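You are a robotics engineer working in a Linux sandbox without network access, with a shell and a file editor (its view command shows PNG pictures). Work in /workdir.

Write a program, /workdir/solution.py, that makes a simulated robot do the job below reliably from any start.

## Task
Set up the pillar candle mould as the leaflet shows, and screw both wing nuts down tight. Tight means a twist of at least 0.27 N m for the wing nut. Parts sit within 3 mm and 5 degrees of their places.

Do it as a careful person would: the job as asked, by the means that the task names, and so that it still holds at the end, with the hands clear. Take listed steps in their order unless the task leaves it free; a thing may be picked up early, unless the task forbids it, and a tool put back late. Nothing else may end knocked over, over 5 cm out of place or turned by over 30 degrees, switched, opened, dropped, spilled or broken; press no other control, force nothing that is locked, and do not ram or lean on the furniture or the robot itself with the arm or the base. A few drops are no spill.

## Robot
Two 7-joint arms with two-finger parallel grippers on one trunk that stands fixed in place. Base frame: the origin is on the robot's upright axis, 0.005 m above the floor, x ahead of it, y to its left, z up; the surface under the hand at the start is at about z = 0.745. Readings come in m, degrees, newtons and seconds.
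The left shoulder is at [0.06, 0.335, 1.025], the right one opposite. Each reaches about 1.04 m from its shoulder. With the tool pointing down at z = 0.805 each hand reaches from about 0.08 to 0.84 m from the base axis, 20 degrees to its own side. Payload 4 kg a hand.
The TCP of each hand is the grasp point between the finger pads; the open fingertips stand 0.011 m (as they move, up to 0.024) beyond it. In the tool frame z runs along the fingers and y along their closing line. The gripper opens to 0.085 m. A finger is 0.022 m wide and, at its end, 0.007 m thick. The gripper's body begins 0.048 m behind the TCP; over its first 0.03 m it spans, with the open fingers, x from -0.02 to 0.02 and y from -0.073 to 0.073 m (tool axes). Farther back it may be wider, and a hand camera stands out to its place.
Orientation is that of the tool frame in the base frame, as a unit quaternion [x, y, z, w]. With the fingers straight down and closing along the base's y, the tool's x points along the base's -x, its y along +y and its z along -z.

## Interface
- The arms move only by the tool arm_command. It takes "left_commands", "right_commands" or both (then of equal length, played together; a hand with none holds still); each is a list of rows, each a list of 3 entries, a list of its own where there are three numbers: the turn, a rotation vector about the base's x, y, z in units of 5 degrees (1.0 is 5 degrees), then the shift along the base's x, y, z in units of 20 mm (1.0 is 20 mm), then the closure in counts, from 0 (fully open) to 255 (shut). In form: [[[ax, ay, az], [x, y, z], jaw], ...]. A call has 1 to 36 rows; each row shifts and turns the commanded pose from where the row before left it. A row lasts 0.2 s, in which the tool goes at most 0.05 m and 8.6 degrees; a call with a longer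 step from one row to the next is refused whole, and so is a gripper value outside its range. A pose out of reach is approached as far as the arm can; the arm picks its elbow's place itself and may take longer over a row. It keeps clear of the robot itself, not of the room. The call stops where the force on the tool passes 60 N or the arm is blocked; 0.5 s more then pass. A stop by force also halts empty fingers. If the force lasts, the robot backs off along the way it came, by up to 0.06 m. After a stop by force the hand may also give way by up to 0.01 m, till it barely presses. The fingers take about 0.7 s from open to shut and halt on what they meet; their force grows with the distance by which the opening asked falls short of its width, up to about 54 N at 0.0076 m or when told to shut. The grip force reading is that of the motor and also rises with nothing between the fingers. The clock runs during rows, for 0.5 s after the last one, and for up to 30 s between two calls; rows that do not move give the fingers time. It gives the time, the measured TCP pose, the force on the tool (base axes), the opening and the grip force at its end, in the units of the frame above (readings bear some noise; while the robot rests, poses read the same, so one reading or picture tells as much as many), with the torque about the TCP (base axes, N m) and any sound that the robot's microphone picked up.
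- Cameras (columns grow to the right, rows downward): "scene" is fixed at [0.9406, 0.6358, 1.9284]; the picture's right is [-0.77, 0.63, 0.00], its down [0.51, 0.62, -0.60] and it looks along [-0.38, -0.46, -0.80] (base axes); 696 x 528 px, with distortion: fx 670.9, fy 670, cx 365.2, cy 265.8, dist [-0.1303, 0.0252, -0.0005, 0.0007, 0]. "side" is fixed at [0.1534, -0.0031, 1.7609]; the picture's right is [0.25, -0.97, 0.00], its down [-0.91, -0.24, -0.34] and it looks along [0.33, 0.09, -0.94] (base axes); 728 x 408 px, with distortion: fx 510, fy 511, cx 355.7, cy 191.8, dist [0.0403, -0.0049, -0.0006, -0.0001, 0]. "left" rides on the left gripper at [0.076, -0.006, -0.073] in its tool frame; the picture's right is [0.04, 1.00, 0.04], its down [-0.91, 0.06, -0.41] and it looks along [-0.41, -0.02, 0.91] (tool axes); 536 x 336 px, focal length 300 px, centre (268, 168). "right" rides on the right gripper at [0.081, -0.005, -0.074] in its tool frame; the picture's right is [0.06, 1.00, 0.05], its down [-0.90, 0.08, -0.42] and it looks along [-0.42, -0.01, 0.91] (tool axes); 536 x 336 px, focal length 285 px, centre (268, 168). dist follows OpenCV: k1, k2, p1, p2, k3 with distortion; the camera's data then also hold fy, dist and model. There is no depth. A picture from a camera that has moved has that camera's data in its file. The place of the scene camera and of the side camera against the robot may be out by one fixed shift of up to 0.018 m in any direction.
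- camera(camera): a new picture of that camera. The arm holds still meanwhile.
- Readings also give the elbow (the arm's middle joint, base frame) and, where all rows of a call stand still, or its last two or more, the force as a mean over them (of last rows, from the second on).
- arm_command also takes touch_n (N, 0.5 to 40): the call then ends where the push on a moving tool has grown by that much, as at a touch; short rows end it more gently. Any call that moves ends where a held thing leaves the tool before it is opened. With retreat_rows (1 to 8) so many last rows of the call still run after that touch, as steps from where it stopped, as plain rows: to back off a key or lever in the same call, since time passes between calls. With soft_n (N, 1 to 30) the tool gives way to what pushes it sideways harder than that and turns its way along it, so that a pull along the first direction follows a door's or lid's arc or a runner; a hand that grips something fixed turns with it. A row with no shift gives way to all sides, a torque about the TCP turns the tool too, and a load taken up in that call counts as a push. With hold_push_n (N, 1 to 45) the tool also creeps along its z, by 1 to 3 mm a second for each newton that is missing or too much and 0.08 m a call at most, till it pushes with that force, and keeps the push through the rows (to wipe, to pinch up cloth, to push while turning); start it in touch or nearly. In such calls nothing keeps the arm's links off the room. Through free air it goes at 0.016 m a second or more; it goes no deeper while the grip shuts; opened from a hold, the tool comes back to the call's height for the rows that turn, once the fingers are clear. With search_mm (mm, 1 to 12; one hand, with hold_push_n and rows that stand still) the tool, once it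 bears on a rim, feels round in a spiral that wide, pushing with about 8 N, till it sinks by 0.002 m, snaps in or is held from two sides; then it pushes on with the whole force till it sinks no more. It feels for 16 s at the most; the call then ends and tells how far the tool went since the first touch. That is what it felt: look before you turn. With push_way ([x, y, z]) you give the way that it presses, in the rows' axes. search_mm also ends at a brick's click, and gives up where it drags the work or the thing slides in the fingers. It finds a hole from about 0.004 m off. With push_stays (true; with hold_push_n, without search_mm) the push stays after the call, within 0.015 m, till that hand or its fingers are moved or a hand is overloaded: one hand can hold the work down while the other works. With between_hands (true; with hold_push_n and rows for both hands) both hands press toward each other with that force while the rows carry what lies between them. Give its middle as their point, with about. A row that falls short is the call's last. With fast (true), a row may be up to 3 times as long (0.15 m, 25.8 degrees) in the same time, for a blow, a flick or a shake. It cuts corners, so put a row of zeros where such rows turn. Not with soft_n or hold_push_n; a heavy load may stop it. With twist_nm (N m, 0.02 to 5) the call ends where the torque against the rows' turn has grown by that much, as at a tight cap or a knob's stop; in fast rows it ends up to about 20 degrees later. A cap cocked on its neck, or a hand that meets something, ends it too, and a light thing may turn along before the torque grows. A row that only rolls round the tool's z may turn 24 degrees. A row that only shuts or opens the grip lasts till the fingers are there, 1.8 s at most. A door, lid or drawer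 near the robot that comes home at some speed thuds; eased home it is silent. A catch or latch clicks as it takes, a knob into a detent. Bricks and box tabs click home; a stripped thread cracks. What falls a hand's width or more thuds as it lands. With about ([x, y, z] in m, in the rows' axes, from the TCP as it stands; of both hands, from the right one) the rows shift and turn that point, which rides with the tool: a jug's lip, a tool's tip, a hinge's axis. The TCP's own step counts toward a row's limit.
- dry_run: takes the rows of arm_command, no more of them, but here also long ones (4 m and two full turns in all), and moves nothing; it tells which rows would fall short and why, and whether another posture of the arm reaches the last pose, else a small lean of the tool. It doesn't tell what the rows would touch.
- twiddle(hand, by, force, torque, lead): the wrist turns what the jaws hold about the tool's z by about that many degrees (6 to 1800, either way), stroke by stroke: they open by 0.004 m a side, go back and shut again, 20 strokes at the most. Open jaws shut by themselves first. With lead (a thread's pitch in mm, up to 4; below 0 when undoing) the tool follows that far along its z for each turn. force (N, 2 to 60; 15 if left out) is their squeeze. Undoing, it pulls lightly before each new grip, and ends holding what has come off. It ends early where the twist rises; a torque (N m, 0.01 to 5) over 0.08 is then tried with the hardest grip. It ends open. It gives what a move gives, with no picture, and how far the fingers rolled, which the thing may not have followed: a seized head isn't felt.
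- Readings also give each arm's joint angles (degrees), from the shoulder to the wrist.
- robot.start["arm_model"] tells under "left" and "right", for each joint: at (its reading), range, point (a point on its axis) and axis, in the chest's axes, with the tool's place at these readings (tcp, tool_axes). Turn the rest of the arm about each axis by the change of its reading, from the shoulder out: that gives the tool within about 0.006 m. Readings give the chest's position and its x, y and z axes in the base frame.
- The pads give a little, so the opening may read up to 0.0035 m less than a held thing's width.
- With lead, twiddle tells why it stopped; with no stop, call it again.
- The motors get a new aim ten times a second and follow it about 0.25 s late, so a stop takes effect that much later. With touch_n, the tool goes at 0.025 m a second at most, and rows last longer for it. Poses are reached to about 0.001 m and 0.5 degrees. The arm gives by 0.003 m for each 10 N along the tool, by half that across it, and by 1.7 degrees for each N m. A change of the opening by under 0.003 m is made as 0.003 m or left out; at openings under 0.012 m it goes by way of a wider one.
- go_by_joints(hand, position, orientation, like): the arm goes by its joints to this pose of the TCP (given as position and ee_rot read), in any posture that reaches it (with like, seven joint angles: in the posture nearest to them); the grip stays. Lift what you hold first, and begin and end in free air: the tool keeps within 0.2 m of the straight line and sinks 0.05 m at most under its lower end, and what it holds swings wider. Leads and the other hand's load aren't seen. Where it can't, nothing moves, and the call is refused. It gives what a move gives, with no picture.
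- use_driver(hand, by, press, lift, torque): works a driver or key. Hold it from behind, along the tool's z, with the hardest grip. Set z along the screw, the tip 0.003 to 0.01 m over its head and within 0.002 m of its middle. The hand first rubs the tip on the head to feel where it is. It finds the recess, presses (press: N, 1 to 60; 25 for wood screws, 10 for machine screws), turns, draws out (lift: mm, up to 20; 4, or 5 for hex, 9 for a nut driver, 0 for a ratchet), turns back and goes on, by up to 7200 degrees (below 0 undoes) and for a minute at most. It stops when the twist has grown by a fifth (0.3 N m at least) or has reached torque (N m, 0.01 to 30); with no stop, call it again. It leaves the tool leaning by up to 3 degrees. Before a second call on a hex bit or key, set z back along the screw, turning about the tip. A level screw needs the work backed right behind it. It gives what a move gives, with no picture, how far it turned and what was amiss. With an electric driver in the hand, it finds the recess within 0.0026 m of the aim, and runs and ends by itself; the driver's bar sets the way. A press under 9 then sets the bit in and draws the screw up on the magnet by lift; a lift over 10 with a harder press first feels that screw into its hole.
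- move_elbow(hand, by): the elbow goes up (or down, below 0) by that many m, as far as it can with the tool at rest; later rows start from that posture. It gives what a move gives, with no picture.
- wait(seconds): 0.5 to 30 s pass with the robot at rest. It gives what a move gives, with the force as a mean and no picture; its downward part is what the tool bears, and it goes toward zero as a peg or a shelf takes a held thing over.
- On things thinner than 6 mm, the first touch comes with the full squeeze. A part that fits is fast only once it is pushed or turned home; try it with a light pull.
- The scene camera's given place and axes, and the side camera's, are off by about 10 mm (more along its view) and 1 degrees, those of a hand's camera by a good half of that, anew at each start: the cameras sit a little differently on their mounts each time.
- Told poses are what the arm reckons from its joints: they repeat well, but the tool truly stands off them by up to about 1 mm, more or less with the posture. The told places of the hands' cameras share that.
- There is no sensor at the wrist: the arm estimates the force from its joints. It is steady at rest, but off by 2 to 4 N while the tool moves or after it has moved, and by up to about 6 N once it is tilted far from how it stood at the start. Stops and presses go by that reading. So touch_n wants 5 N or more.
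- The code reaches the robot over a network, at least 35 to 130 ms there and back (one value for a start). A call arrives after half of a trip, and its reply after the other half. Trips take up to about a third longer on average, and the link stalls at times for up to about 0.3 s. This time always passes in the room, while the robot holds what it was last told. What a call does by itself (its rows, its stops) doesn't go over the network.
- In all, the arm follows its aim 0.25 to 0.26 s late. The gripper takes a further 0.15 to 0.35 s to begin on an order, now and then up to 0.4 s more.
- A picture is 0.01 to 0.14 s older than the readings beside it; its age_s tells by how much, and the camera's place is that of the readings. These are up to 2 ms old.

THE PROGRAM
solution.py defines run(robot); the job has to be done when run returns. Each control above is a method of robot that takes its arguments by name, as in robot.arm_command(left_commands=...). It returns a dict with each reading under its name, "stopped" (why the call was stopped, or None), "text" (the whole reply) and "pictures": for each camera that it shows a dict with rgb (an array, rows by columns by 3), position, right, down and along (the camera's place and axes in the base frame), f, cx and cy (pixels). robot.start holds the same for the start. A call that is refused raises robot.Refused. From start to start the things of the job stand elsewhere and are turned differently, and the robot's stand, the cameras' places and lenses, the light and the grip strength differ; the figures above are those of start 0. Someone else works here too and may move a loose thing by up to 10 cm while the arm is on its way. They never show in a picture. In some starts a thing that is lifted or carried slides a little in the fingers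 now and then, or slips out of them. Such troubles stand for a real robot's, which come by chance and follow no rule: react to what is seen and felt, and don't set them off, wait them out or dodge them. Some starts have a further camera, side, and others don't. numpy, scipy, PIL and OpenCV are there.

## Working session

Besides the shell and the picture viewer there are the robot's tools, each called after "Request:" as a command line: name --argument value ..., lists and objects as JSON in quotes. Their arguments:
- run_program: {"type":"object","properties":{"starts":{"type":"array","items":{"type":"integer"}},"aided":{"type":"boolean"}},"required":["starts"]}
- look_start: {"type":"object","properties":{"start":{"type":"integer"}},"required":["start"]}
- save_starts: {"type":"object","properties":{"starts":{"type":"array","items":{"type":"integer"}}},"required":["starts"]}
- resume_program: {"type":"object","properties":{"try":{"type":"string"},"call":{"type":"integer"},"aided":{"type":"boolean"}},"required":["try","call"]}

Start 0 reads:
clock: 0.0
left_position: [0.4326, 0.1553, 1.0532]
left_ee_rot: [0.0, 1.0, 0.0, -0.001]
left_ft_force: [0.0, 0.0, 0.0]
left_ft_torque: [0.0, 0.0, 0.0]
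left_width: 0.0851
left_grip_force: 0.1
left_joint angles: [-1.5, 18.0, -36.2, 87.4, 10.8, 78.2, 144.4]
left_elbow: [0.1859, 0.3399, 1.4258]
right_position: [0.4651, -0.2815, 1.0188]
right_ee_rot: [0.0, 1.0, 0.0, 0.0]
right_ft_force: [0.0, 0.0, 0.0]
right_ft_torque: [0.0, 0.0, 0.0]
right_width: 0.0851
right_grip_force: 0.2
right_joint angles: [-41.1, 40.5, -85.7, 92.2, 40.6, 85.5, 132.9]
right_elbow: [0.255, -0.515, 1.349]
chest position: [0.0, 0.0001, 1.0247]
chest axes: [[1.0, 0.0, 0.0], [0.0, 1.0, 0.0], [0.0, 0.0, 1.0]]
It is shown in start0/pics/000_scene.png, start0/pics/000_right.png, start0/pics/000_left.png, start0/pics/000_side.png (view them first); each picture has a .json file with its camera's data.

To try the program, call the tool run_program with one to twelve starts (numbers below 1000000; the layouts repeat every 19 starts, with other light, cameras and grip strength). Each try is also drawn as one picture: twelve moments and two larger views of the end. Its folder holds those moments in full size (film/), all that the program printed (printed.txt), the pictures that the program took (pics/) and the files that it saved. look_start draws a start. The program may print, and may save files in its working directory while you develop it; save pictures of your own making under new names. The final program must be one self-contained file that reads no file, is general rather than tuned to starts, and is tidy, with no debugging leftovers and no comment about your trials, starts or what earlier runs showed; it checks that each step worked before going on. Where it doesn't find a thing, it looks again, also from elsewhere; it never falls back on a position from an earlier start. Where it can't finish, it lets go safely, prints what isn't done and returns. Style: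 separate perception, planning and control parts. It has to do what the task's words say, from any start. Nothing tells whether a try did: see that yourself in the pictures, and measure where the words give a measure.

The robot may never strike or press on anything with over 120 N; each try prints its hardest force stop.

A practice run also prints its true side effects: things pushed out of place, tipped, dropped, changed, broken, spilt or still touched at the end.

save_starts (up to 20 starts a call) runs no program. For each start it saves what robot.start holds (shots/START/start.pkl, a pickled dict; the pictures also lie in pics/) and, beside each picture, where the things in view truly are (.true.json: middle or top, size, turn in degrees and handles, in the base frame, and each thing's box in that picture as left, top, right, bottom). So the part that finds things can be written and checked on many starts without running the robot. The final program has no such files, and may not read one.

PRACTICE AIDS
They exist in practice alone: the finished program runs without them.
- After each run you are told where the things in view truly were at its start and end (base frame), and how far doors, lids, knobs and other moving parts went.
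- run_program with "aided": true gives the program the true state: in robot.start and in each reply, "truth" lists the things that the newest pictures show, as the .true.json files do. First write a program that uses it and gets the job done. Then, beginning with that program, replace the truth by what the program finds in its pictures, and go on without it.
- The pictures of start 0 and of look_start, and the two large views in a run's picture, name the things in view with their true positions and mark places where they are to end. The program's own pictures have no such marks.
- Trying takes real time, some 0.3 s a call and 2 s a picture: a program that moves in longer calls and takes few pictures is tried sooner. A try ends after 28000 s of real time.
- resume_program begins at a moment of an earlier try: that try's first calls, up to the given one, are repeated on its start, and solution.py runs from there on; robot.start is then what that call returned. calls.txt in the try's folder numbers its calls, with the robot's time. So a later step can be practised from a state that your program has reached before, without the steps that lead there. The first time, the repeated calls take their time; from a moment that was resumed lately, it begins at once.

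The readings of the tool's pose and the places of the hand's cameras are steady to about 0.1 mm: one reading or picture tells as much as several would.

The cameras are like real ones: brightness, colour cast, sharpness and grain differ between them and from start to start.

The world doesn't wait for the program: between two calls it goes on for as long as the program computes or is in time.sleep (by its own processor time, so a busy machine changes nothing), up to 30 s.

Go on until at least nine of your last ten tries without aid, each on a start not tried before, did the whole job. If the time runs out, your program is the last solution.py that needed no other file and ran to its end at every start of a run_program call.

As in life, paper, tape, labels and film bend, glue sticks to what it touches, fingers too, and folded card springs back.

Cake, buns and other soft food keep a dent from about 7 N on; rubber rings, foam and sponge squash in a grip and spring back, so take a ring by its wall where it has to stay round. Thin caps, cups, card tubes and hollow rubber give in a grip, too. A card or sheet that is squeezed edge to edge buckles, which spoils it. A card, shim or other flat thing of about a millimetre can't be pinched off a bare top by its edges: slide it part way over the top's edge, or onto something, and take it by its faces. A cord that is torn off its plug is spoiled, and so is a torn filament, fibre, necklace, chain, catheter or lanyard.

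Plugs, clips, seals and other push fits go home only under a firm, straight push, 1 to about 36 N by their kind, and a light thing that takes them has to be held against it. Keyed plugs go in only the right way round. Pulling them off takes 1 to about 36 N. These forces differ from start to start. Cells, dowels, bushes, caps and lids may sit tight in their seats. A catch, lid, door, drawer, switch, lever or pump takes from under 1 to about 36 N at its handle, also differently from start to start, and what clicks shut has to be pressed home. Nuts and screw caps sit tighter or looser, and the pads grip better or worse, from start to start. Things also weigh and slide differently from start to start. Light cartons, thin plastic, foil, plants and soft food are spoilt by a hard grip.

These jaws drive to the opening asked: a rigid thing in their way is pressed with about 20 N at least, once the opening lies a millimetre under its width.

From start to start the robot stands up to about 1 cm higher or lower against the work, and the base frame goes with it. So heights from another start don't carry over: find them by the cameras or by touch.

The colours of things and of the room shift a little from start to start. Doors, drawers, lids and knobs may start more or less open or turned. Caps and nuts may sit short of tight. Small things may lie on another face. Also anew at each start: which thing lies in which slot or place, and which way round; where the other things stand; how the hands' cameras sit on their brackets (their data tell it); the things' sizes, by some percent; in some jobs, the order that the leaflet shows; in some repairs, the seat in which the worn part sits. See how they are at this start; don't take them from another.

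```bash
cd /workdir && ls -laR . | head -50 && cat start0/pics/*.json
```

```text
.:
total 16
drwxr-xr-x  4 agent agent 4096 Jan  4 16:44 .
drwxr-xr-x 22 root  root  4096 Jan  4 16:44 ..
drwxr-xr-x  2 agent agent 4096 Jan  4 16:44 pics
drwxr-xr-x  3 agent agent 4096 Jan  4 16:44 start0

./pics:
total 8
drwxr-xr-x 2 agent agent 4096 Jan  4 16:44 .
drwxr-xr-x 4 agent agent 4096 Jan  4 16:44 ..

./start0:
total 12
drwxr-xr-x 3 agent agent 4096 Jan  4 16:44 .
drwxr-xr-x 4 agent agent 4096 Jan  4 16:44 ..
drwxr-xr-x 2 agent agent 4096 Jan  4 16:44 pics

./start0/pics:
total 1500
drwxr-xr-x 2 agent agent   4096 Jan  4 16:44 .
drwxr-xr-x 3 agent agent   4096 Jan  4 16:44 ..
-rw-r--r-- 1 agent agent    199 Jan  1  1970 000_left.json
-rw-r--r-- 1 agent agent 231556 Jan  1  1970 000_left.png
-rw-r--r-- 1 agent agent    200 Jan  1  1970 000_right.json
-rw-r--r-- 1 agent agent 244607 Jan  1  1970 000_right.png
-rw-r--r-- 1 agent agent    277 Jan  1  1970 000_scene.json
-rw-r--r-- 1 agent agent 576512 Jan  1  1970 000_scene.png
-rw-r--r-- 1 agent agent    279 Jan  1  1970 000_side.json
-rw-r--r-- 1 agent agent 453591 Jan  1  1970 000_side.png
{"position": [0.3553, 0.1496, 1.1274], "right": [-0.0455, 0.9981, -0.0403], "down": [0.9097, 0.0581, 0.4112], "along": [0.4128, -0.018, -0.9107], "f": 300.1, "cx": 268.0, "cy": 168.0, "age_s": 0.022}{"position": [0.3849, -0.2869, 1.0931], "right": [-0.0633, 0.997, -0.0442], "down": [0.9041, 0.0761, 0.4204], "along": [0.4225, -0.0133, -0.9063], "f": 285.4, "cx": 268.0, "cy": 168.0, "age_s": 0.038}{"position": [0.9406, 0.6358, 1.9284], "right": [-0.7738, 0.6334, 0.0], "down": [0.5066, 0.6189, -0.6002], "along": [-0.3802, -0.4645, -0.7998], "f": 670.9, "cx": 365.2, "cy": 265.8, "fy": 670.0, "dist": [-0.1303, 0.0252, -0.0005, 0.0007, 0], "model": "radial",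 "age_s": 0.028}{"position": [0.1534, -0.0031, 1.7609], "right": [0.2505, -0.9681, 0.0], "down": [-0.9095, -0.2353, -0.3428], "along": [0.3319, 0.0859, -0.9394], "f": 510.0, "cx": 355.7, "cy": 191.8, "fy": 511.0, "dist": [0.0403, -0.0049, -0.0006, -0.0001, 0], "model": "radial", "age_s": 0.045}
```

View /workdir/start0/pics/000_scene.png

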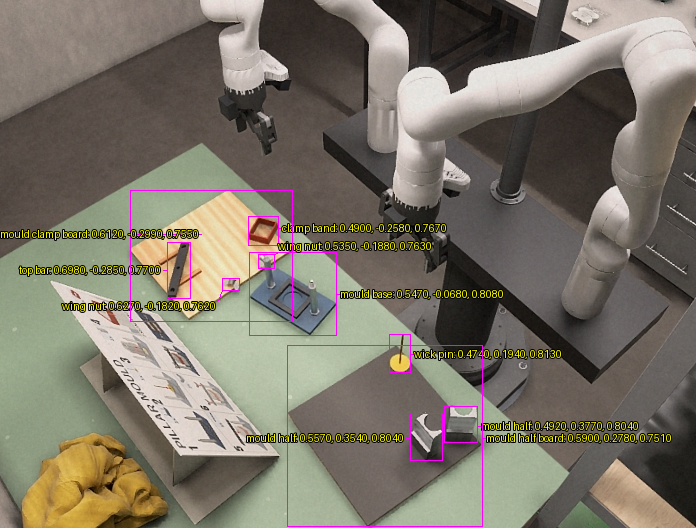

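View /workdir/start0/pics/000_side.png

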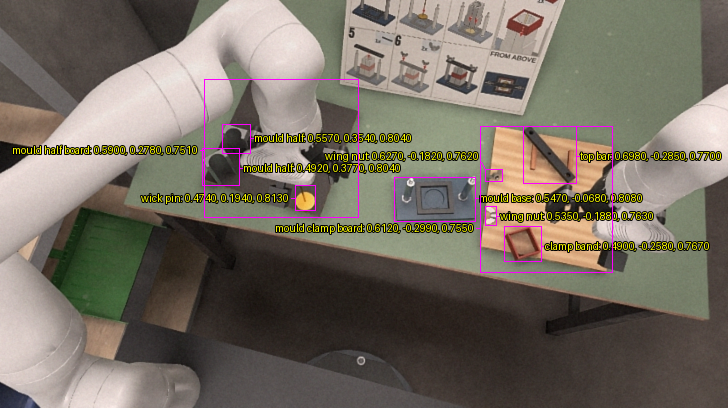

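View /workdir/start0/pics/000_left.png

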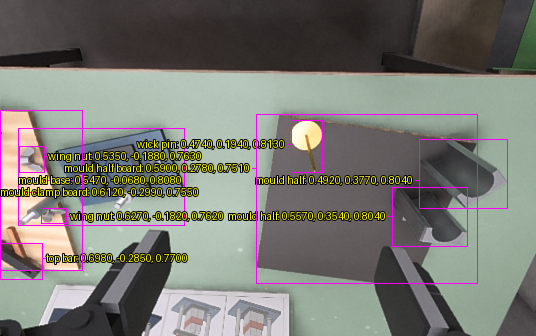

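View /workdir/start0/pics/000_right.png

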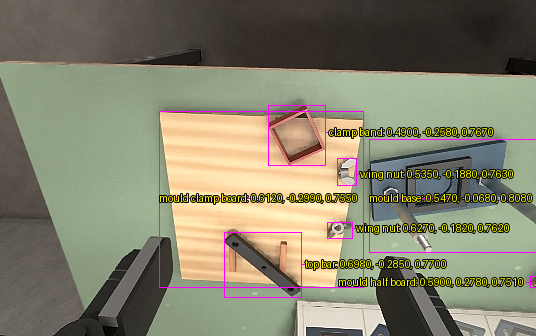

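Request:
save_starts --starts '[0,1,2,3,4,5,6,7,8,9,10,11,12,13,14,15,16,17,18]'

```text
shots/0: start.pkl, pics/000_scene.true.json, pics/000_right.true.json, pics/000_left.true.json, pics/000_side.true.json
shots/1: start.pkl, pics/000_scene.true.json, pics/000_right.true.json, pics/000_left.true.json, pics/000_side.true.json
shots/2: start.pkl, pics/000_scene.true.json, pics/000_right.true.json, pics/000_left.true.json, pics/000_side.true.json
shots/3: start.pkl, pics/000_scene.true.json, pics/000_right.true.json, pics/000_left.true.json, pics/000_side.true.json
shots/4: start.pkl, pics/000_scene.true.json, pics/000_right.true.json, pics/000_left.true.json, pics/000_side.true.json
shots/5: start.pkl, pics/000_scene.true.json, pics/000_right.true.json, pics/000_left.true.json, pics/000_side.true.json
shots/6: start.pkl, pics/000_scene.true.json, pics/000_right.true.json, pics/000_left.true.json, pics/000_side.true.json
shots/7: start.pkl, pics/000_scene.true.json, pics/000_right.true.json, pics/000_left.true.json, pics/000_side.true.json
shots/8: start.pkl, pics/000_scene.true.json, pics/000_right.true.json, pics/000_left.true.json, pics/000_side.true.json
shots/9: start.pkl, pics/000_scene.true.json, pics/000_right.true.json, pics/000_left.true.json, pics/000_side.true.json
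shots/10: start.pkl, pics/000_scene.true.json, pics/000_right.true.json, pics/000_left.true.json, pics/000_side.true.json
shots/11: start.pkl, pics/000_scene.true.json, pics/000_right.true.json, pics/000_left.true.json, pics/000_side.true.json
shots/12: start.pkl, pics/000_scene.true.json, pics/000_right.true.json, pics/000_left.true.json, pics/000_side.true.json
shots/13: start.pkl, pics/000_scene.true.json, pics/000_right.true.json, pics/000_left.true.json, pics/000_side.true.json
shots/14: start.pkl, pics/000_scene.true.json, pics/000_right.true.json, pics/000_left.true.json, pics/000_side.true.json
shots/15: start.pkl, pics/000_scene.true.json, pics/000_right.true.json, pics/000_left.true.json, pics/000_side.true.json
shots/16: start.pkl, pics/000_scene.true.json, pics/000_right.true.json, pics/000_left.true.json, pics/000_side.true.json
shots/17: start.pkl, pics/000_scene.true.json, pics/000_right.true.json, pics/000_left.true.json, pics/000_side.true.json
shots/18: start.pkl, pics/000_scene.true.json, pics/000_right.true.json, pics/000_left.true.json, pics/000_side.true.json
```

```bash
cd /workdir && ls -R shots | head -40; cat shots/0/pics/*scene.true.json; nproc; free -g; python3 -c "import cv2, scipy, numpy, sys; print(cv2.__version__, scipy.__version__, numpy.__version__, sys.version)"; pip list 2>/dev/null
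```

```text
shots:
0
1
10
11
12
13
14
15
16
17
18
2
3
4
5
6
7
8
9

shots/0:
pics
start.pkl

shots/0/pics:
000_left.json
000_left.png
000_left.true.json
000_right.json
000_right.png
000_right.true.json
000_scene.json
000_scene.png
000_scene.true.json
000_side.json
000_side.png
000_side.true.json

shots/1:
{"time_s": 0.0, "things": [{"name": "mould base", "centre": [0.547, -0.068, 0.808], "size": [0.162, 0.092, 0.125], "yaw": 105.0, "tilt": 0, "foot_top_z": [0.745, 0.87], "box": [249, 252, 336, 335]}, {"name": "wick pin", "centre": [0.474, 0.194, 0.813], "size": [0.04, 0.04, 0.113], "yaw": -152.0, "tilt": 0, "foot_top_z": [0.756, 0.869], "box": [389, 334, 410, 372]}, {"name": "mould half", "centre": [0.492, 0.377, 0.804], "size": [0.027, 0.048, 0.096], "yaw": 47.0, "tilt": 0, "foot_top_z": [0.756, 0.852], "box": [444, 406, 477, 442]}, {"name": "mould half", "centre": [0.557, 0.354, 0.804], "size": [0.027, 0.048, 0.096], "yaw": -4.0, "tilt": 0, "foot_top_z": [0.756, 0.852], "box": [410, 413, 442, 460]}, {"name": "clamp band", "centre": [0.49, -0.258, 0.767], "size": [0.049, 0.054, 0.021], "yaw": 121.0, "tilt": 0, "foot_top_z": [0.756, 0.777], "box": [248, 216, 278, 245]}, {"name": "top bar", "centre": [0.698, -0.285, 0.77], "size": [0.145, 0.019, 0.01], "yaw": 48.0, "tilt": 0, "foot_top_z": [0.765, 0.774], "box": [167, 242, 190, 298]}, {"name": "wing nut", "centre": [0.535, -0.188, 0.763], "size": [0.037, 0.015, 0.021], "yaw": -172.0, "tilt": 97, "foot_top_z": [0.754, 0.772], "box": [258, 254, 274, 268]}, {"name": "wing nut", "centre": [0.627, -0.182, 0.762], "size": [0.037, 0.015, 0.021], "yaw": 124.0, "tilt": 123, "foot_top_z": [0.748, 0.776], "box": [222, 278, 239, 290]}, {"name": "mould clamp board", "centre": [0.612, -0.299, 0.755], "size": [0.25, 0.278, 0.02], "yaw":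 -88.0, "tilt": 0, "foot_top_z": [0.745, 0.765], "box": [130, 190, 292, 321]}, {"name": "mould half board", "centre": [0.59, 0.278, 0.751], "size": [0.263, 0.261, 0.011], "yaw": -94.0, "tilt": 0, "foot_top_z": [0.745, 0.756], "box": [287, 345, 482, 526]}]}2
               total        used        free      shared  buff/cache   available
Mem:               3           0           3           0           0           3
Swap:              0           0           0
4.12.0 1.16.1 2.3.5 3.13.15 (main, Aug  5 2026, 12:25:43) [GCC 15.3.0]
```

```bash
cd /workdir && cat > /tmp/t.py <<'E'
import json,pickle,glob
for s in range(19):
    th={}
    print('--- start',s)
    seen=set()
    for f in sorted(glob.glob(f'shots/{s}/pics/*.true.json')):
        for t in json.load(open(f))['things']:
            k=(t['name'],tuple(t['centre']))
            if k in seen: continue
            seen.add(k); th[k]=t
    for k in sorted(th):
        t=th[k]; print(' ',t['name'].ljust(18),t['centre'],t['size'],t['yaw'],t['tilt'],t['foot_top_z'],{a:b for a,b in t.items() if a not in('name','centre','size','yaw','tilt','foot_top_z','box')})
d=pickle.load(open('shots/0/start.pkl','rb'))
for k,v in d.items():
    if k!='pictures': print(k,':',v)
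for k,v in d['pictures'].items(): print(k,{a:(b if a!='rgb' else b.shape) for a,b in v.items()})
E
python3 /tmp/t.py
```

```text
--- start 0
  clamp band         [0.49, -0.258, 0.767] [0.049, 0.054, 0.021] 121.0 0 [0.756, 0.777] {}
  mould base         [0.547, -0.068, 0.808] [0.162, 0.092, 0.125] 105.0 0 [0.745, 0.87] {}
  mould clamp board  [0.612, -0.299, 0.755] [0.25, 0.278, 0.02] -88.0 0 [0.745, 0.765] {}
  mould half         [0.492, 0.377, 0.804] [0.027, 0.048, 0.096] 47.0 0 [0.756, 0.852] {}
  mould half         [0.557, 0.354, 0.804] [0.027, 0.048, 0.096] -4.0 0 [0.756, 0.852] {}
  mould half board   [0.59, 0.278, 0.751] [0.263, 0.261, 0.011] -94.0 0 [0.745, 0.756] {}
  top bar            [0.698, -0.285, 0.77] [0.145, 0.019, 0.01] 48.0 0 [0.765, 0.774] {}
  wick pin           [0.474, 0.194, 0.813] [0.04, 0.04, 0.113] -152.0 0 [0.756, 0.869] {}
  wing nut           [0.535, -0.188, 0.763] [0.037, 0.015, 0.021] -172.0 97 [0.754, 0.772] {}
  wing nut           [0.627, -0.182, 0.762] [0.037, 0.015, 0.021] 124.0 123 [0.748, 0.776] {}
--- start 1
  clamp band         [0.376, -0.263, 0.773] [0.05, 0.055, 0.021] -147.0 0 [0.762, 0.783] {}
  mould base         [0.517, -0.042, 0.814] [0.166, 0.093, 0.128] -172.0 0 [0.751, 0.878] {}
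  mould clamp board  [0.49, -0.358, 0.76] [0.266, 0.3, 0.02] -85.0 0 [0.751, 0.77] {}
  mould half         [0.42, 0.143, 0.81] [0.027, 0.049, 0.097] 108.0 0 [0.761, 0.858] {}
  mould half         [0.646, 0.2, 0.81] [0.027, 0.049, 0.097] 118.0 0 [0.761, 0.858] {}
  mould half board   [0.551, 0.225, 0.756] [0.243, 0.278, 0.01] -107.0 0 [0.751, 0.761] {}
  mould leaflet      [0.782, -0.105, 0.883] [0.42, 0.193, 0.265] -96.0 0 [0.751, 1.016] {}
  top bar            [0.575, -0.351, 0.775] [0.148, 0.019, 0.01] -85.0 0 [0.77, 0.78] {}
  wick pin           [0.644, 0.299, 0.818] [0.041, 0.041, 0.115] 12.0 0 [0.761, 0.876] {}
  wing nut           [0.444, -0.384, 0.768] [0.038, 0.016, 0.021] -98.0 97 [0.759, 0.778] {}
  wing nut           [0.5, -0.446, 0.768] [0.038, 0.016, 0.021] 140.0 97 [0.759, 0.778] {}
--- start 2
  clamp band         [0.446, -0.133, 0.77] [0.049, 0.055, 0.021] 146.0 0 [0.759, 0.78] {}
  mould base         [0.551, 0.136, 0.812] [0.165, 0.093, 0.127] -145.0 0 [0.748, 0.875] {}
  mould clamp board  [0.546, -0.139, 0.758] [0.279, 0.284, 0.018] -90.0 0 [0.748, 0.767] {}
  mould half         [0.392, 0.373, 0.807] [0.027, 0.048, 0.097] 97.0 0 [0.759, 0.856] {}
  mould half         [0.542, 0.336, 0.807] [0.027, 0.048, 0.097] 140.0 0 [0.759, 0.856] {}
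  mould half board   [0.48, 0.449, 0.753] [0.256, 0.266, 0.01] -84.0 0 [0.748, 0.759] {}
  mould leaflet      [0.783, 0.179, 0.881] [0.42, 0.193, 0.265] -83.0 0 [0.748, 1.014] {}
  top bar            [0.627, -0.139, 0.772] [0.147, 0.019, 0.01] -90.0 0 [0.767, 0.776] {}
  wick pin           [0.53, 0.468, 0.816] [0.041, 0.041, 0.114] 166.0 0 [0.759, 0.873] {}
  wing nut           [0.454, -0.25, 0.765] [0.038, 0.016, 0.021] -106.0 114 [0.753, 0.776] {}
  wing nut           [0.535, -0.253, 0.765] [0.038, 0.016, 0.021] 70.0 114 [0.753, 0.776] {}
--- start 3
  clamp band         [0.417, -0.278, 0.779] [0.048, 0.054, 0.021] 124.0 0 [0.769, 0.789] {}
  mould base         [0.544, -0.131, 0.819] [0.161, 0.091, 0.124] 72.0 0 [0.757, 0.881] {}
  mould clamp board  [0.512, -0.379, 0.767] [0.261, 0.272, 0.02] -108.0 0 [0.757, 0.777] {}
  mould half         [0.501, 0.105, 0.815] [0.027, 0.047, 0.095] -120.0 0 [0.768, 0.862] {}
  mould half         [0.533, 0.188, 0.815] [0.027, 0.047, 0.095] 35.0 0 [0.768, 0.862] {}
  mould half board   [0.566, 0.188, 0.762] [0.266, 0.266, 0.011] -110.0 0 [0.757, 0.768] {}
  top bar            [0.579, -0.395, 0.782] [0.144, 0.019, 0.009] 42.0 0 [0.777, 0.787] {}
  wick pin           [0.66, 0.142, 0.824] [0.04, 0.04, 0.112] 87.0 0 [0.768, 0.879] {}
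  wing nut           [0.514, -0.396, 0.774] [0.037, 0.015, 0.021] -23.0 114 [0.763, 0.786] {}
  wing nut           [0.632, -0.435, 0.774] [0.037, 0.015, 0.021] 94.0 129 [0.758, 0.789] {}
--- start 4
  clamp band         [0.441, -0.267, 0.78] [0.052, 0.058, 0.023] 76.0 0 [0.769, 0.792] {}
  mould base         [0.464, -0.015, 0.824] [0.174, 0.098, 0.134] -151.0 0 [0.757, 0.891] {}
  mould clamp board  [0.48, -0.267, 0.767] [0.258, 0.261, 0.02] -105.0 0 [0.757, 0.778] {}
  mould half         [0.417, 0.239, 0.819] [0.029, 0.051, 0.102] 13.0 0 [0.768, 0.871] {}
  mould half         [0.432, 0.408, 0.819] [0.029, 0.051, 0.102] 145.0 0 [0.768, 0.871] {}
  mould half board   [0.519, 0.282, 0.763] [0.248, 0.289, 0.011] -94.0 0 [0.757, 0.768] {}
  mould leaflet      [0.787, -0.017, 0.89] [0.42, 0.193, 0.265] -96.0 0 [0.757, 1.023] {}
  top bar            [0.559, -0.299, 0.78] [0.156, 0.02, 0.01] -157.0 7 [0.768, 0.791] {}
  wick pin           [0.542, 0.374, 0.829] [0.043, 0.043, 0.121] -9.0 0 [0.768, 0.889] {}
  wing nut           [0.362, -0.29, 0.775] [0.04, 0.017, 0.023] 82.0 114 [0.763, 0.787] {}
  wing nut           [0.61, -0.345, 0.764] [0.04, 0.017, 0.023] 28.0 97 [0.754, 0.774] {}
--- start 5
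  clamp band         [0.466, -0.118, 0.765] [0.048, 0.053, 0.021] -22.0 0 [0.755, 0.776] {}
  mould base         [0.64, 0.13, 0.805] [0.16, 0.09, 0.123] 149.0 0 [0.744, 0.867] {}
  mould clamp board  [0.601, -0.13, 0.753] [0.281, 0.278, 0.019] -94.0 0 [0.744, 0.763] {}
  mould half         [0.503, 0.374, 0.802] [0.026, 0.047, 0.094] -168.0 0 [0.755, 0.849] {}
  mould half         [0.57, 0.487, 0.802] [0.026, 0.047, 0.094] -93.0 0 [0.755, 0.849] {}
  mould half board   [0.54, 0.401, 0.749] [0.266, 0.291, 0.011] -80.0 0 [0.744, 0.755] {}
  top bar            [0.68, -0.136, 0.768] [0.143, 0.019, 0.009] -94.0 0 [0.763, 0.772] {}
  wick pin           [0.462, 0.272, 0.81] [0.039, 0.039, 0.111] 93.0 0 [0.755, 0.865] {}
  wing nut           [0.576, -0.118, 0.761] [0.037, 0.015, 0.021] -130.0 114 [0.749, 0.772] {}
  wing nut           [0.637, -0.256, 0.761] [0.037, 0.015, 0.021] -5.0 114 [0.749, 0.772] {}
--- start 6
  clamp band         [0.476, -0.378, 0.773] [0.048, 0.053, 0.021] -90.0 0 [0.763, 0.783] {}
  mould base         [0.492, 0.053, 0.814] [0.159, 0.09, 0.123] 114.0 0 [0.752, 0.875] {}
  mould clamp board  [0.544, -0.275, 0.761] [0.267, 0.283, 0.018] -80.0 0 [0.752, 0.77] {}
  mould half         [0.4, 0.226, 0.81] [0.026, 0.047, 0.094] 104.0 0 [0.763, 0.857] {}
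  mould half         [0.516, 0.202, 0.81] [0.026, 0.047, 0.094] -116.0 0 [0.763, 0.857] {}
  mould half board   [0.494, 0.329, 0.758] [0.267, 0.289, 0.011] -79.0 0 [0.752, 0.763] {}
  mould leaflet      [0.793, 0.038, 0.885] [0.42, 0.193, 0.265] -84.0 0 [0.752, 1.018] {}
  top bar            [0.611, -0.253, 0.775] [0.142, 0.019, 0.009] -73.0 0 [0.77, 0.78] {}
  wick pin           [0.383, 0.384, 0.818] [0.039, 0.039, 0.11] -74.0 0 [0.763, 0.874] {}
  wing nut           [0.512, -0.147, 0.767] [0.036, 0.015, 0.021] 150.0 142 [0.748, 0.785] {}
  wing nut           [0.573, -0.382, 0.769] [0.036, 0.015, 0.021] 103.0 97 [0.76, 0.778] {}
--- start 7
  clamp band         [0.486, -0.426, 0.768] [0.049, 0.054, 0.021] 35.0 0 [0.757, 0.778] {}
  mould base         [0.608, -0.101, 0.808] [0.163, 0.092, 0.125] 161.0 0 [0.745, 0.871] {}
  mould clamp board  [0.549, -0.367, 0.756] [0.265, 0.27, 0.021] -91.0 0 [0.745, 0.766] {}
  mould half         [0.531, 0.287, 0.804] [0.027, 0.048, 0.096] -38.0 0 [0.757, 0.852] {}
  mould half         [0.604, 0.021, 0.759] [0.027, 0.048, 0.096] 34.0 90 [0.745, 0.772] {}
  mould half board   [0.603, 0.239, 0.751] [0.263, 0.272, 0.011] -98.0 0 [0.745, 0.757] {}
  top bar            [0.626, -0.369, 0.771] [0.145, 0.019, 0.01] -91.0 0 [0.766, 0.775] {}
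  wick pin           [0.683, 0.164, 0.813] [0.04, 0.04, 0.113] -101.0 0 [0.757, 0.869] {}
  wing nut           [0.4, -0.43, 0.754] [0.037, 0.015, 0.021] 77.0 89 [0.739, 0.768] {}
  wing nut           [0.595, -0.222, 0.754] [0.037, 0.015, 0.021] 41.0 86 [0.739, 0.769] {}
--- start 8
  clamp band         [0.352, -0.443, 0.781] [0.05, 0.056, 0.021] 147.0 0 [0.77, 0.792] {}
  mould base         [0.518, -0.137, 0.822] [0.166, 0.094, 0.128] 160.0 0 [0.758, 0.886] {}
  mould clamp board  [0.47, -0.393, 0.768] [0.245, 0.286, 0.02] -72.0 0 [0.758, 0.779] {}
  mould half         [0.432, 0.245, 0.818] [0.027, 0.049, 0.098] -98.0 0 [0.769, 0.867] {}
  mould half         [0.565, 0.061, 0.818] [0.027, 0.049, 0.098] -48.0 0 [0.769, 0.867] {}
  mould half board   [0.464, 0.148, 0.764] [0.25, 0.269, 0.011] -82.0 0 [0.758, 0.769] {}
  mould leaflet      [0.751, -0.119, 0.891] [0.42, 0.193, 0.265] -91.0 0 [0.758, 1.024] {}
  top bar            [0.559, -0.368, 0.784] [0.149, 0.02, 0.01] 86.0 0 [0.779, 0.788] {}
  wick pin           [0.557, 0.172, 0.827] [0.041, 0.041, 0.115] 50.0 0 [0.769, 0.885] {}
  wing nut           [0.424, -0.411, 0.776] [0.038, 0.016, 0.021] -134.0 114 [0.764, 0.788] {}
  wing nut           [0.443, -0.288, 0.776] [0.038, 0.016, 0.021] -143.0 114 [0.764, 0.788] {}
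--- start 9
  clamp band         [0.453, -0.232, 0.77] [0.047, 0.052, 0.02] 61.0 0 [0.76, 0.78] {}
  mould base         [0.577, 0.153, 0.808] [0.157, 0.089, 0.121] -164.0 0 [0.748, 0.869] {}
  mould clamp board  [0.598, -0.202, 0.758] [0.249, 0.298, 0.021] -76.0 0 [0.748, 0.769] {}
  mould half         [0.517, 0.48, 0.806] [0.026, 0.046, 0.092] -84.0 0 [0.759, 0.852] {}
  mould half         [0.578, 0.329, 0.806] [0.026, 0.046, 0.092] -119.0 0 [0.759, 0.852] {}
  mould half board   [0.532, 0.434, 0.754] [0.261, 0.28, 0.011] -97.0 0 [0.748, 0.759] {}
  top bar            [0.681, -0.182, 0.773] [0.14, 0.018, 0.009] -76.0 0 [0.769, 0.778] {}
  wick pin           [0.412, 0.509, 0.814] [0.039, 0.039, 0.109] 102.0 0 [0.759, 0.868] {}
  wing nut           [0.474, -0.161, 0.765] [0.036, 0.015, 0.02] 169.0 114 [0.755, 0.776] {}
  wing nut           [0.574, -0.162, 0.765] [0.036, 0.015, 0.02] 99.0 114 [0.755, 0.776] {}
--- start 10
  clamp band         [0.396, -0.226, 0.769] [0.052, 0.058, 0.023] 133.0 0 [0.758, 0.781] {}
  mould base         [0.441, -0.041, 0.815] [0.174, 0.099, 0.134] -100.0 0 [0.748, 0.882] {}
  mould clamp board  [0.43, -0.355, 0.757] [0.267, 0.289, 0.018] -99.0 0 [0.748, 0.766] {}
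  mould half         [0.521, 0.188, 0.81] [0.029, 0.051, 0.103] -33.0 0 [0.759, 0.862] {}
  mould half         [0.567, 0.322, 0.81] [0.029, 0.051, 0.103] 44.0 0 [0.759, 0.862] {}
  mould half board   [0.472, 0.222, 0.754] [0.249, 0.28, 0.011] -105.0 0 [0.748, 0.759] {}
  mould leaflet      [0.716, -0.101, 0.881] [0.42, 0.193, 0.265] -92.0 0 [0.748, 1.013] {}
  top bar            [0.5, -0.344, 0.769] [0.156, 0.021, 0.01] 24.0 6 [0.758, 0.78] {}
  wick pin           [0.396, 0.144, 0.82] [0.043, 0.043, 0.121] -162.0 0 [0.759, 0.88] {}
  wing nut           [0.433, -0.466, 0.765] [0.04, 0.017, 0.023] -2.0 97 [0.755, 0.775] {}
  wing nut           [0.517, -0.239, 0.763] [0.04, 0.017, 0.023] -92.0 140 [0.743, 0.782] {}
--- start 11
  clamp band         [0.516, -0.329, 0.776] [0.05, 0.056, 0.022] -98.0 0 [0.765, 0.787] {}
  mould base         [0.444, -0.151, 0.819] [0.166, 0.094, 0.128] -122.0 0 [0.755, 0.883] {}
  mould clamp board  [0.472, -0.44, 0.764] [0.276, 0.279, 0.018] -93.0 0 [0.755, 0.773] {}
  mould half         [0.374, 0.133, 0.814] [0.027, 0.049, 0.098] 44.0 0 [0.765, 0.863] {}
  mould half         [0.598, 0.147, 0.814] [0.027, 0.049, 0.098] -2.0 0 [0.765, 0.863] {}
  mould half board   [0.478, 0.145, 0.76] [0.265, 0.279, 0.011] -97.0 0 [0.755, 0.765] {}
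  mould leaflet      [0.757, -0.151, 0.888] [0.42, 0.193, 0.265] -94.0 0 [0.755, 1.02] {}
  top bar            [0.55, -0.461, 0.776] [0.149, 0.02, 0.01] -137.0 6 [0.765, 0.787] {}
  wick pin           [0.387, 0.237, 0.823] [0.041, 0.041, 0.115] 26.0 0 [0.765, 0.881] {}
  wing nut           [0.388, -0.41, 0.771] [0.038, 0.016, 0.022] 49.0 114 [0.76, 0.783] {}
  wing nut           [0.429, -0.497, 0.771] [0.038, 0.016, 0.022] 15.0 114 [0.76, 0.783] {}
--- start 12
  clamp band         [0.558, -0.218, 0.78] [0.048, 0.053, 0.021] 127.0 0 [0.77, 0.79] {}
  mould base         [0.581, -0.037, 0.82] [0.159, 0.09, 0.123] 15.0 0 [0.759, 0.881] {}
  mould clamp board  [0.567, -0.323, 0.768] [0.246, 0.278, 0.019] -98.0 0 [0.759, 0.777] {}
  mould half         [0.531, 0.268, 0.816] [0.026, 0.047, 0.094] 14.0 0 [0.769, 0.863] {}
  mould half         [0.562, 0.328, 0.816] [0.026, 0.047, 0.094] -63.0 0 [0.769, 0.863] {}
  mould half board   [0.654, 0.273, 0.764] [0.268, 0.266, 0.011] -98.0 0 [0.759, 0.769] {}
  top bar            [0.633, -0.332, 0.779] [0.142, 0.019, 0.009] -40.0 6 [0.77, 0.788] {}
  wick pin           [0.659, 0.269, 0.825] [0.039, 0.039, 0.11] 163.0 0 [0.769, 0.88] {}
  wing nut           [0.437, -0.416, 0.775] [0.036, 0.015, 0.021] -11.0 114 [0.764, 0.786] {}
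  wing nut           [0.458, -0.221, 0.775] [0.036, 0.015, 0.021] -17.0 114 [0.764, 0.786] {}
--- start 13
  clamp band         [0.391, -0.379, 0.78] [0.049, 0.054, 0.021] -65.0 0 [0.769, 0.79] {}
  mould base         [0.524, -0.129, 0.821] [0.163, 0.092, 0.125] -99.0 0 [0.759, 0.884] {}
  mould clamp board  [0.507, -0.374, 0.768] [0.25, 0.279, 0.018] -86.0 0 [0.759, 0.777] {}
  mould half         [0.391, 0.107, 0.817] [0.027, 0.048, 0.096] -132.0 0 [0.769, 0.865] {}
  mould half         [0.482, 0.238, 0.817] [0.027, 0.048, 0.096] 143.0 0 [0.769, 0.865] {}
  mould half board   [0.514, 0.143, 0.764] [0.268, 0.276, 0.011] -97.0 0 [0.759, 0.769] {}
  mould leaflet      [0.795, -0.123, 0.891] [0.42, 0.193, 0.265] -94.0 0 [0.759, 1.024] {}
  top bar            [0.587, -0.368, 0.782] [0.145, 0.019, 0.01] -86.0 0 [0.777, 0.786] {}
  wick pin           [0.53, 0.095, 0.826] [0.04, 0.04, 0.113] 24.0 0 [0.769, 0.882] {}
  wing nut           [0.382, -0.286, 0.775] [0.037, 0.015, 0.021] 63.0 114 [0.764, 0.786] {}
  wing nut           [0.484, -0.524, 0.765] [0.037, 0.015, 0.021] 173.0 97 [0.756, 0.774] {}
--- start 14
  clamp band         [0.437, -0.279, 0.766] [0.052, 0.058, 0.023] 35.0 0 [0.755, 0.778] {}
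  mould base         [0.525, 0.068, 0.812] [0.174, 0.098, 0.134] -46.0 0 [0.745, 0.879] {}
  mould clamp board  [0.554, -0.236, 0.754] [0.277, 0.301, 0.018] -77.0 0 [0.745, 0.763] {}
  mould half         [0.457, 0.396, 0.807] [0.029, 0.051, 0.102] 154.0 0 [0.756, 0.858] {}
  mould half         [0.677, 0.355, 0.807] [0.029, 0.051, 0.102] 179.0 0 [0.756, 0.858] {}
  mould half board   [0.555, 0.345, 0.75] [0.263, 0.268, 0.011] -84.0 0 [0.745, 0.756] {}
  mould leaflet      [0.828, 0.089, 0.877] [0.42, 0.193, 0.265] -89.0 0 [0.745, 1.01] {}
  top bar            [0.637, -0.217, 0.768] [0.156, 0.02, 0.01] -77.0 0 [0.763, 0.773] {}
  wick pin           [0.576, 0.431, 0.816] [0.043, 0.043, 0.121] 77.0 0 [0.756, 0.877] {}
  wing nut           [0.449, -0.096, 0.751] [0.04, 0.017, 0.023] -12.0 97 [0.742, 0.761] {}
  wing nut           [0.604, -0.1, 0.761] [0.04, 0.017, 0.023] -163.0 114 [0.749, 0.774] {}
--- start 15
  clamp band         [0.446, -0.305, 0.78] [0.052, 0.058, 0.022] -150.0 0 [0.769, 0.791] {}
  mould base         [0.456, -0.007, 0.824] [0.172, 0.097, 0.133] 0.0 0 [0.757, 0.89] {}
  mould clamp board  [0.516, -0.318, 0.767] [0.246, 0.261, 0.02] -99.0 0 [0.757, 0.777] {}
  mould half         [0.402, 0.249, 0.819] [0.028, 0.051, 0.101] 19.0 0 [0.768, 0.87] {}
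  mould half         [0.507, 0.233, 0.819] [0.028, 0.051, 0.101] -60.0 0 [0.768, 0.87] {}
  mould half board   [0.474, 0.281, 0.763] [0.248, 0.275, 0.011] -85.0 0 [0.757, 0.768] {}
  mould leaflet      [0.777, -0.053, 0.89] [0.42, 0.193, 0.265] -88.0 0 [0.757, 1.023] {}
  top bar            [0.59, -0.329, 0.782] [0.154, 0.02, 0.01] -99.0 0 [0.777, 0.787] {}
  wick pin           [0.609, 0.247, 0.828] [0.043, 0.043, 0.12] 158.0 0 [0.768, 0.888] {}
  wing nut           [0.542, -0.432, 0.775] [0.04, 0.016, 0.022] -80.0 114 [0.763, 0.787] {}
  wing nut           [0.56, -0.208, 0.775] [0.04, 0.016, 0.022] 153.0 120 [0.761, 0.789] {}
--- start 16
  clamp band         [0.518, -0.292, 0.764] [0.051, 0.056, 0.022] -142.0 0 [0.753, 0.775] {}
  mould base         [0.591, -0.095, 0.808] [0.169, 0.095, 0.13] 166.0 0 [0.743, 0.873] {}
  mould clamp board  [0.635, -0.335, 0.752] [0.281, 0.282, 0.018] -90.0 0 [0.743, 0.761] {}
  mould half         [0.654, 0.142, 0.804] [0.028, 0.05, 0.099] 157.0 0 [0.754, 0.854] {}
  mould half         [0.763, 0.098, 0.804] [0.028, 0.05, 0.099] 169.0 0 [0.754, 0.854] {}
  mould half board   [0.663, 0.192, 0.749] [0.275, 0.275, 0.012] -97.0 0 [0.743, 0.754] {}
  top bar            [0.708, -0.322, 0.766] [0.151, 0.02, 0.01] 95.0 0 [0.761, 0.77] {}
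  wick pin           [0.772, 0.284, 0.813] [0.042, 0.042, 0.117] 131.0 0 [0.754, 0.872] {}
  wing nut           [0.626, -0.396, 0.76] [0.039, 0.016, 0.022] 115.0 97 [0.75, 0.769] {}
  wing nut           [0.666, -0.397, 0.759] [0.039, 0.016, 0.022] -111.0 114 [0.747, 0.771] {}
--- start 17
  clamp band         [0.465, -0.402, 0.776] [0.051, 0.057, 0.022] 173.0 0 [0.765, 0.787] {}
  mould base         [0.627, -0.06, 0.82] [0.171, 0.096, 0.131] 40.0 0 [0.754, 0.886] {}
  mould clamp board  [0.565, -0.34, 0.764] [0.263, 0.269, 0.019] -103.0 0 [0.754, 0.773] {}
  mould half         [0.584, 0.319, 0.815] [0.028, 0.05, 0.1] -23.0 0 [0.765, 0.865] {}
  mould half         [0.679, 0.142, 0.815] [0.028, 0.05, 0.1] -69.0 0 [0.765, 0.865] {}
  mould half board   [0.618, 0.22, 0.759] [0.256, 0.279, 0.011] -103.0 0 [0.754, 0.765] {}
  top bar            [0.64, -0.357, 0.778] [0.153, 0.02, 0.01] -103.0 0 [0.773, 0.783] {}
  wick pin           [0.749, 0.293, 0.824] [0.042, 0.042, 0.118] -15.0 0 [0.765, 0.883] {}
  wing nut           [0.419, -0.308, 0.765] [0.039, 0.016, 0.022] 69.0 0 [0.754, 0.776] {}
  wing nut           [0.674, -0.398, 0.772] [0.039, 0.016, 0.022] -128.0 96 [0.759, 0.786] {}
--- start 18
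  clamp band         [0.445, -0.448, 0.767] [0.048, 0.054, 0.021] -23.0 14 [0.748, 0.785] {}
  mould base         [0.525, -0.014, 0.81] [0.161, 0.091, 0.124] 53.0 0 [0.749, 0.872] {}
  mould clamp board  [0.559, -0.311, 0.759] [0.241, 0.302, 0.021] -91.0 0 [0.748, 0.769] {}
  mould half         [0.438, 0.329, 0.807] [0.026, 0.047, 0.095] 116.0 0 [0.76, 0.854] {}
  mould half         [0.565, 0.189, 0.807] [0.026, 0.047, 0.095] -168.0 0 [0.76, 0.854] {}
  mould half board   [0.5, 0.29, 0.754] [0.257, 0.262, 0.011] -92.0 0 [0.748, 0.76] {}
  mould leaflet      [0.815, -0.025, 0.881] [0.42, 0.193, 0.265] -84.0 0 [0.748, 1.014] {}
  top bar            [0.645, -0.313, 0.774] [0.144, 0.019, 0.009] -91.0 0 [0.769, 0.778] {}
  wick pin           [0.403, 0.179, 0.816] [0.04, 0.04, 0.112] -38.0 0 [0.76, 0.871] {}
  wing nut           [0.522, -0.447, 0.756] [0.037, 0.015, 0.021] -89.0 91 [0.743, 0.77] {}
  wing nut           [0.549, -0.333, 0.766] [0.037, 0.015, 0.021] -171.0 114 [0.755, 0.777] {}
stopped : None
text : clock: 0.0
left_position: [0.4326, 0.1553, 1.0532]
left_ee_rot: [0.0, 1.0, 0.0, -0.001]
left_ft_force: [0.0, 0.0, 0.0]
left_ft_torque: [0.0, 0.0, 0.0]
left_width: 0.0851
left_grip_force: 0.1
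left_joint angles: [-1.5, 18.0, -36.2, 87.4, 10.8, 78.2, 144.4]
left_elbow: [0.1859, 0.3399, 1.4258]
right_position: [0.4651, -0.2815, 1.0188]
right_ee_rot: [0.0, 1.0, 0.0, 0.0]
right_ft_force: [0.0, 0.0, 0.0]
right_ft_torque: [0.0, 0.0, 0.0]
right_width: 0.0851
right_grip_force: 0.2
right_joint angles: [-41.1, 40.5, -85.7, 92.2, 40.6, 85.5, 132.9]
right_elbow: [0.255, -0.515, 1.349]
chest position: [0.0, 0.0001, 1.0247]
chest axes: [[1.0, 0.0, 0.0], [0.0, 1.0, 0.0], [0.0, 0.0, 1.0]]
clock : 0.0
left_position : [0.4326, 0.1553, 1.0532]
left_ee_rot : [0.0, 1.0, 0.0, -0.001]
left_ft_force : [0.0, 0.0, 0.0]
left_ft_torque : [0.0, 0.0, 0.0]
left_width : 0.0851
left_grip_force : 0.1
left_joint angles : [-1.5, 18.0, -36.2, 87.4, 10.8, 78.2, 144.4]
left_elbow : [0.1859, 0.3399, 1.4258]
right_position : [0.4651, -0.2815, 1.0188]
right_ee_rot : [0.0, 1.0, 0.0, 0.0]
right_ft_force : [0.0, 0.0, 0.0]
right_ft_torque : [0.0, 0.0, 0.0]
right_width : 0.0851
right_grip_force : 0.2
right_joint angles : [-41.1, 40.5, -85.7, 92.2, 40.6, 85.5, 132.9]
right_elbow : [0.255, -0.515, 1.349]
chest position : [0.0, 0.0001, 1.0247]
chest axes : [[1.0, 0.0, 0.0], [0.0, 1.0, 0.0], [0.0, 0.0, 1.0]]
arm_model : {'left': {'at': [-1.48, 18.03, -36.21, 87.36, 10.75, 78.23, 144.38], 'range': [[-175.0, 175.0], [-126.0, 126.0], [-175.0, 175.0], [2.0, 145.0], [-175.0, 175.0], [-117.0, 117.0], [-175.0, 175.0]], 'point': [[0.06, 0.33, -0.1284], [0.0599, 0.3354, 0.0], [0.1248, 0.3434, 0.2], [0.1865, 0.3399, 0.4013], [0.3489, 0.2159, 0.3595], [0.4331, 0.1554, 0.3377], [0.4327, 0.1554, 0.1703]], 'axis': [[0.0, 0.0, -1.0], [-0.0259, 0.9997, 0.0], [0.3095, 0.008, 0.9509], [0.5406, 0.8211, -0.1829], [0.7957, -0.5697, -0.2057], [0.5821, 0.8131, -0.0003], [-0.0016, 0.0008, -1.0]], 'slides': [False, False, False, False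, False, False, False], 'tcp': [0.4325, 0.1555, 0.0282], 'tool_axes': [[-1.0, -0.0004, 0.0016], [-0.0004, 1.0, 0.0008], [-0.0016, 0.0008, -1.0]]}, 'right': {'at': [-41.09, 40.54, -85.72, 92.23, 40.56, 85.46, 132.86], 'range': [[-175.0, 175.0], [-126.0, 126.0], [-175.0, 175.0], [2.0, 145.0], [-175.0, 175.0], [-117.0, 117.0], [-175.0, 175.0]], 'point': [[0.06, -0.33, -0.1284], [0.0565, -0.3341, 0.0], [0.1553, -0.4287, 0.1599], [0.2551, -0.5151, 0.3239], [0.3932, -0.3593, 0.3118], [0.4649, -0.2818, 0.3035], [0.4649, -0.2816, 0.136]], 'axis': [[0.0, 0.0, 1.0], [0.6573, 0.7537, 0.0], [-0.4899, 0.4272, -0.76], [-0.5221, 0.5544, 0.6481], [-0.6786, -0.7303, 0.078], [-0.7326, 0.6807, -0.0001], [-0.0008, -0.0007, 1.0]], 'slides': [False, False, False, False, False, False, False], 'tcp': [0.4651, -0.2815, -0.006], 'tool_axes': [[-1.0, 0.0007, -0.0008], [0.0007, 1.0, 0.0007], [0.0008, 0.0007, -1.0]]}}
scene {'position': array([0.9406, 0.6358, 1.9284]), 'right': array([-0.7738,  0.6334,  0.    ]), 'down': array([ 0.5066,  0.6189, -0.6002]), 'along': array([-0.3802, -0.4645, -0.7998]), 'f': 670.9, 'cx': 365.2, 'cy': 265.8, 'fy': 670.0, 'dist': array([-0.1303,  0.0252, -0.0005,  0.0007,  0.    ]), 'model': 'radial', 'age_s': 0.028, 'rgb': (528, 696, 3)}
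right {'position': array([ 0.3849, -0.2869,  1.0931]), 'right': array([-0.0633,  0.997 , -0.0442]), 'down': array([0.9041, 0.0761, 0.4204]), 'along': array([ 0.4225, -0.0133, -0.9063]), 'f': 285.4, 'cx': 268.0, 'cy': 168.0, 'age_s': 0.038, 'rgb': (336, 536, 3)}
left {'position': array([0.3553, 0.1496, 1.1274]), 'right': array([-0.0455,  0.9981, -0.0403]), 'down': array([0.9097, 0.0581, 0.4112]), 'along': array([ 0.4128, -0.018 , -0.9107]), 'f': 300.1, 'cx': 268.0, 'cy': 168.0, 'age_s': 0.022, 'rgb': (336, 536, 3)}
side {'position': array([ 0.1534, -0.0031,  1.7609]), 'right': array([ 0.2505, -0.9681,  0.    ]), 'down': array([-0.9095, -0.2353, -0.3428]), 'along': array([ 0.3319,  0.0859, -0.9394]), 'f': 510.0, 'cx': 355.7, 'cy': 191.8, 'fy': 511.0, 'dist': array([ 0.0403, -0.0049, -0.0006, -0.0001,  0.    ]), 'model': 'radial', 'age_s': 0.045, 'rgb': (408, 728, 3)}
```

```bash
cd /workdir && mkdir -p dev view && cat > dev/mont.py <<'E'
import sys,cv2,numpy as np
def mont(files,out,cols=2,scale=1.0,label=True):
    ims=[]
    for f in files:
        im=cv2.imread(f) if isinstance(f,str) else f
        im=cv2.resize(im,None,fx=scale,fy=scale,interpolation=cv2.INTER_CUBIC if scale>1 else cv2.INTER_AREA)
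        if label and isinstance(f,str): cv2.putText(im,f[-38:],(4,14),0,0.45,(0,255,255),1)
        ims.append(im)
    h=max(i.shape[0] for i in ims);w=max(i.shape[1] for i in ims)
    rows=(len(ims)+cols-1)//cols
    M=np.zeros((rows*h,cols*w,3),np.uint8)
    for k,i in enumerate(ims):
        M[k//cols*h:k//cols*h+i.shape[0],k%cols*w:k%cols*w+i.shape[1]]=i
    cv2.imwrite(out,M)
if __name__=='__main__':
    mont(sys.argv[4:],sys.argv[1],int(sys.argv[2]),float(sys.argv[3]))
E
python3 dev/mont.py view/a.png 3 1 shots/{1,2,3,4,5,6}/pics/000_scene.png
python3 dev/mont.py view/b.png 3 1 shots/{7,8,9,10,11,12}/pics/000_scene.png
python3 dev/mont.py view/c.png 3 1 shots/{13,14,15,16,17,18}/pics/000_scene.png
```

```text
(no output)
```

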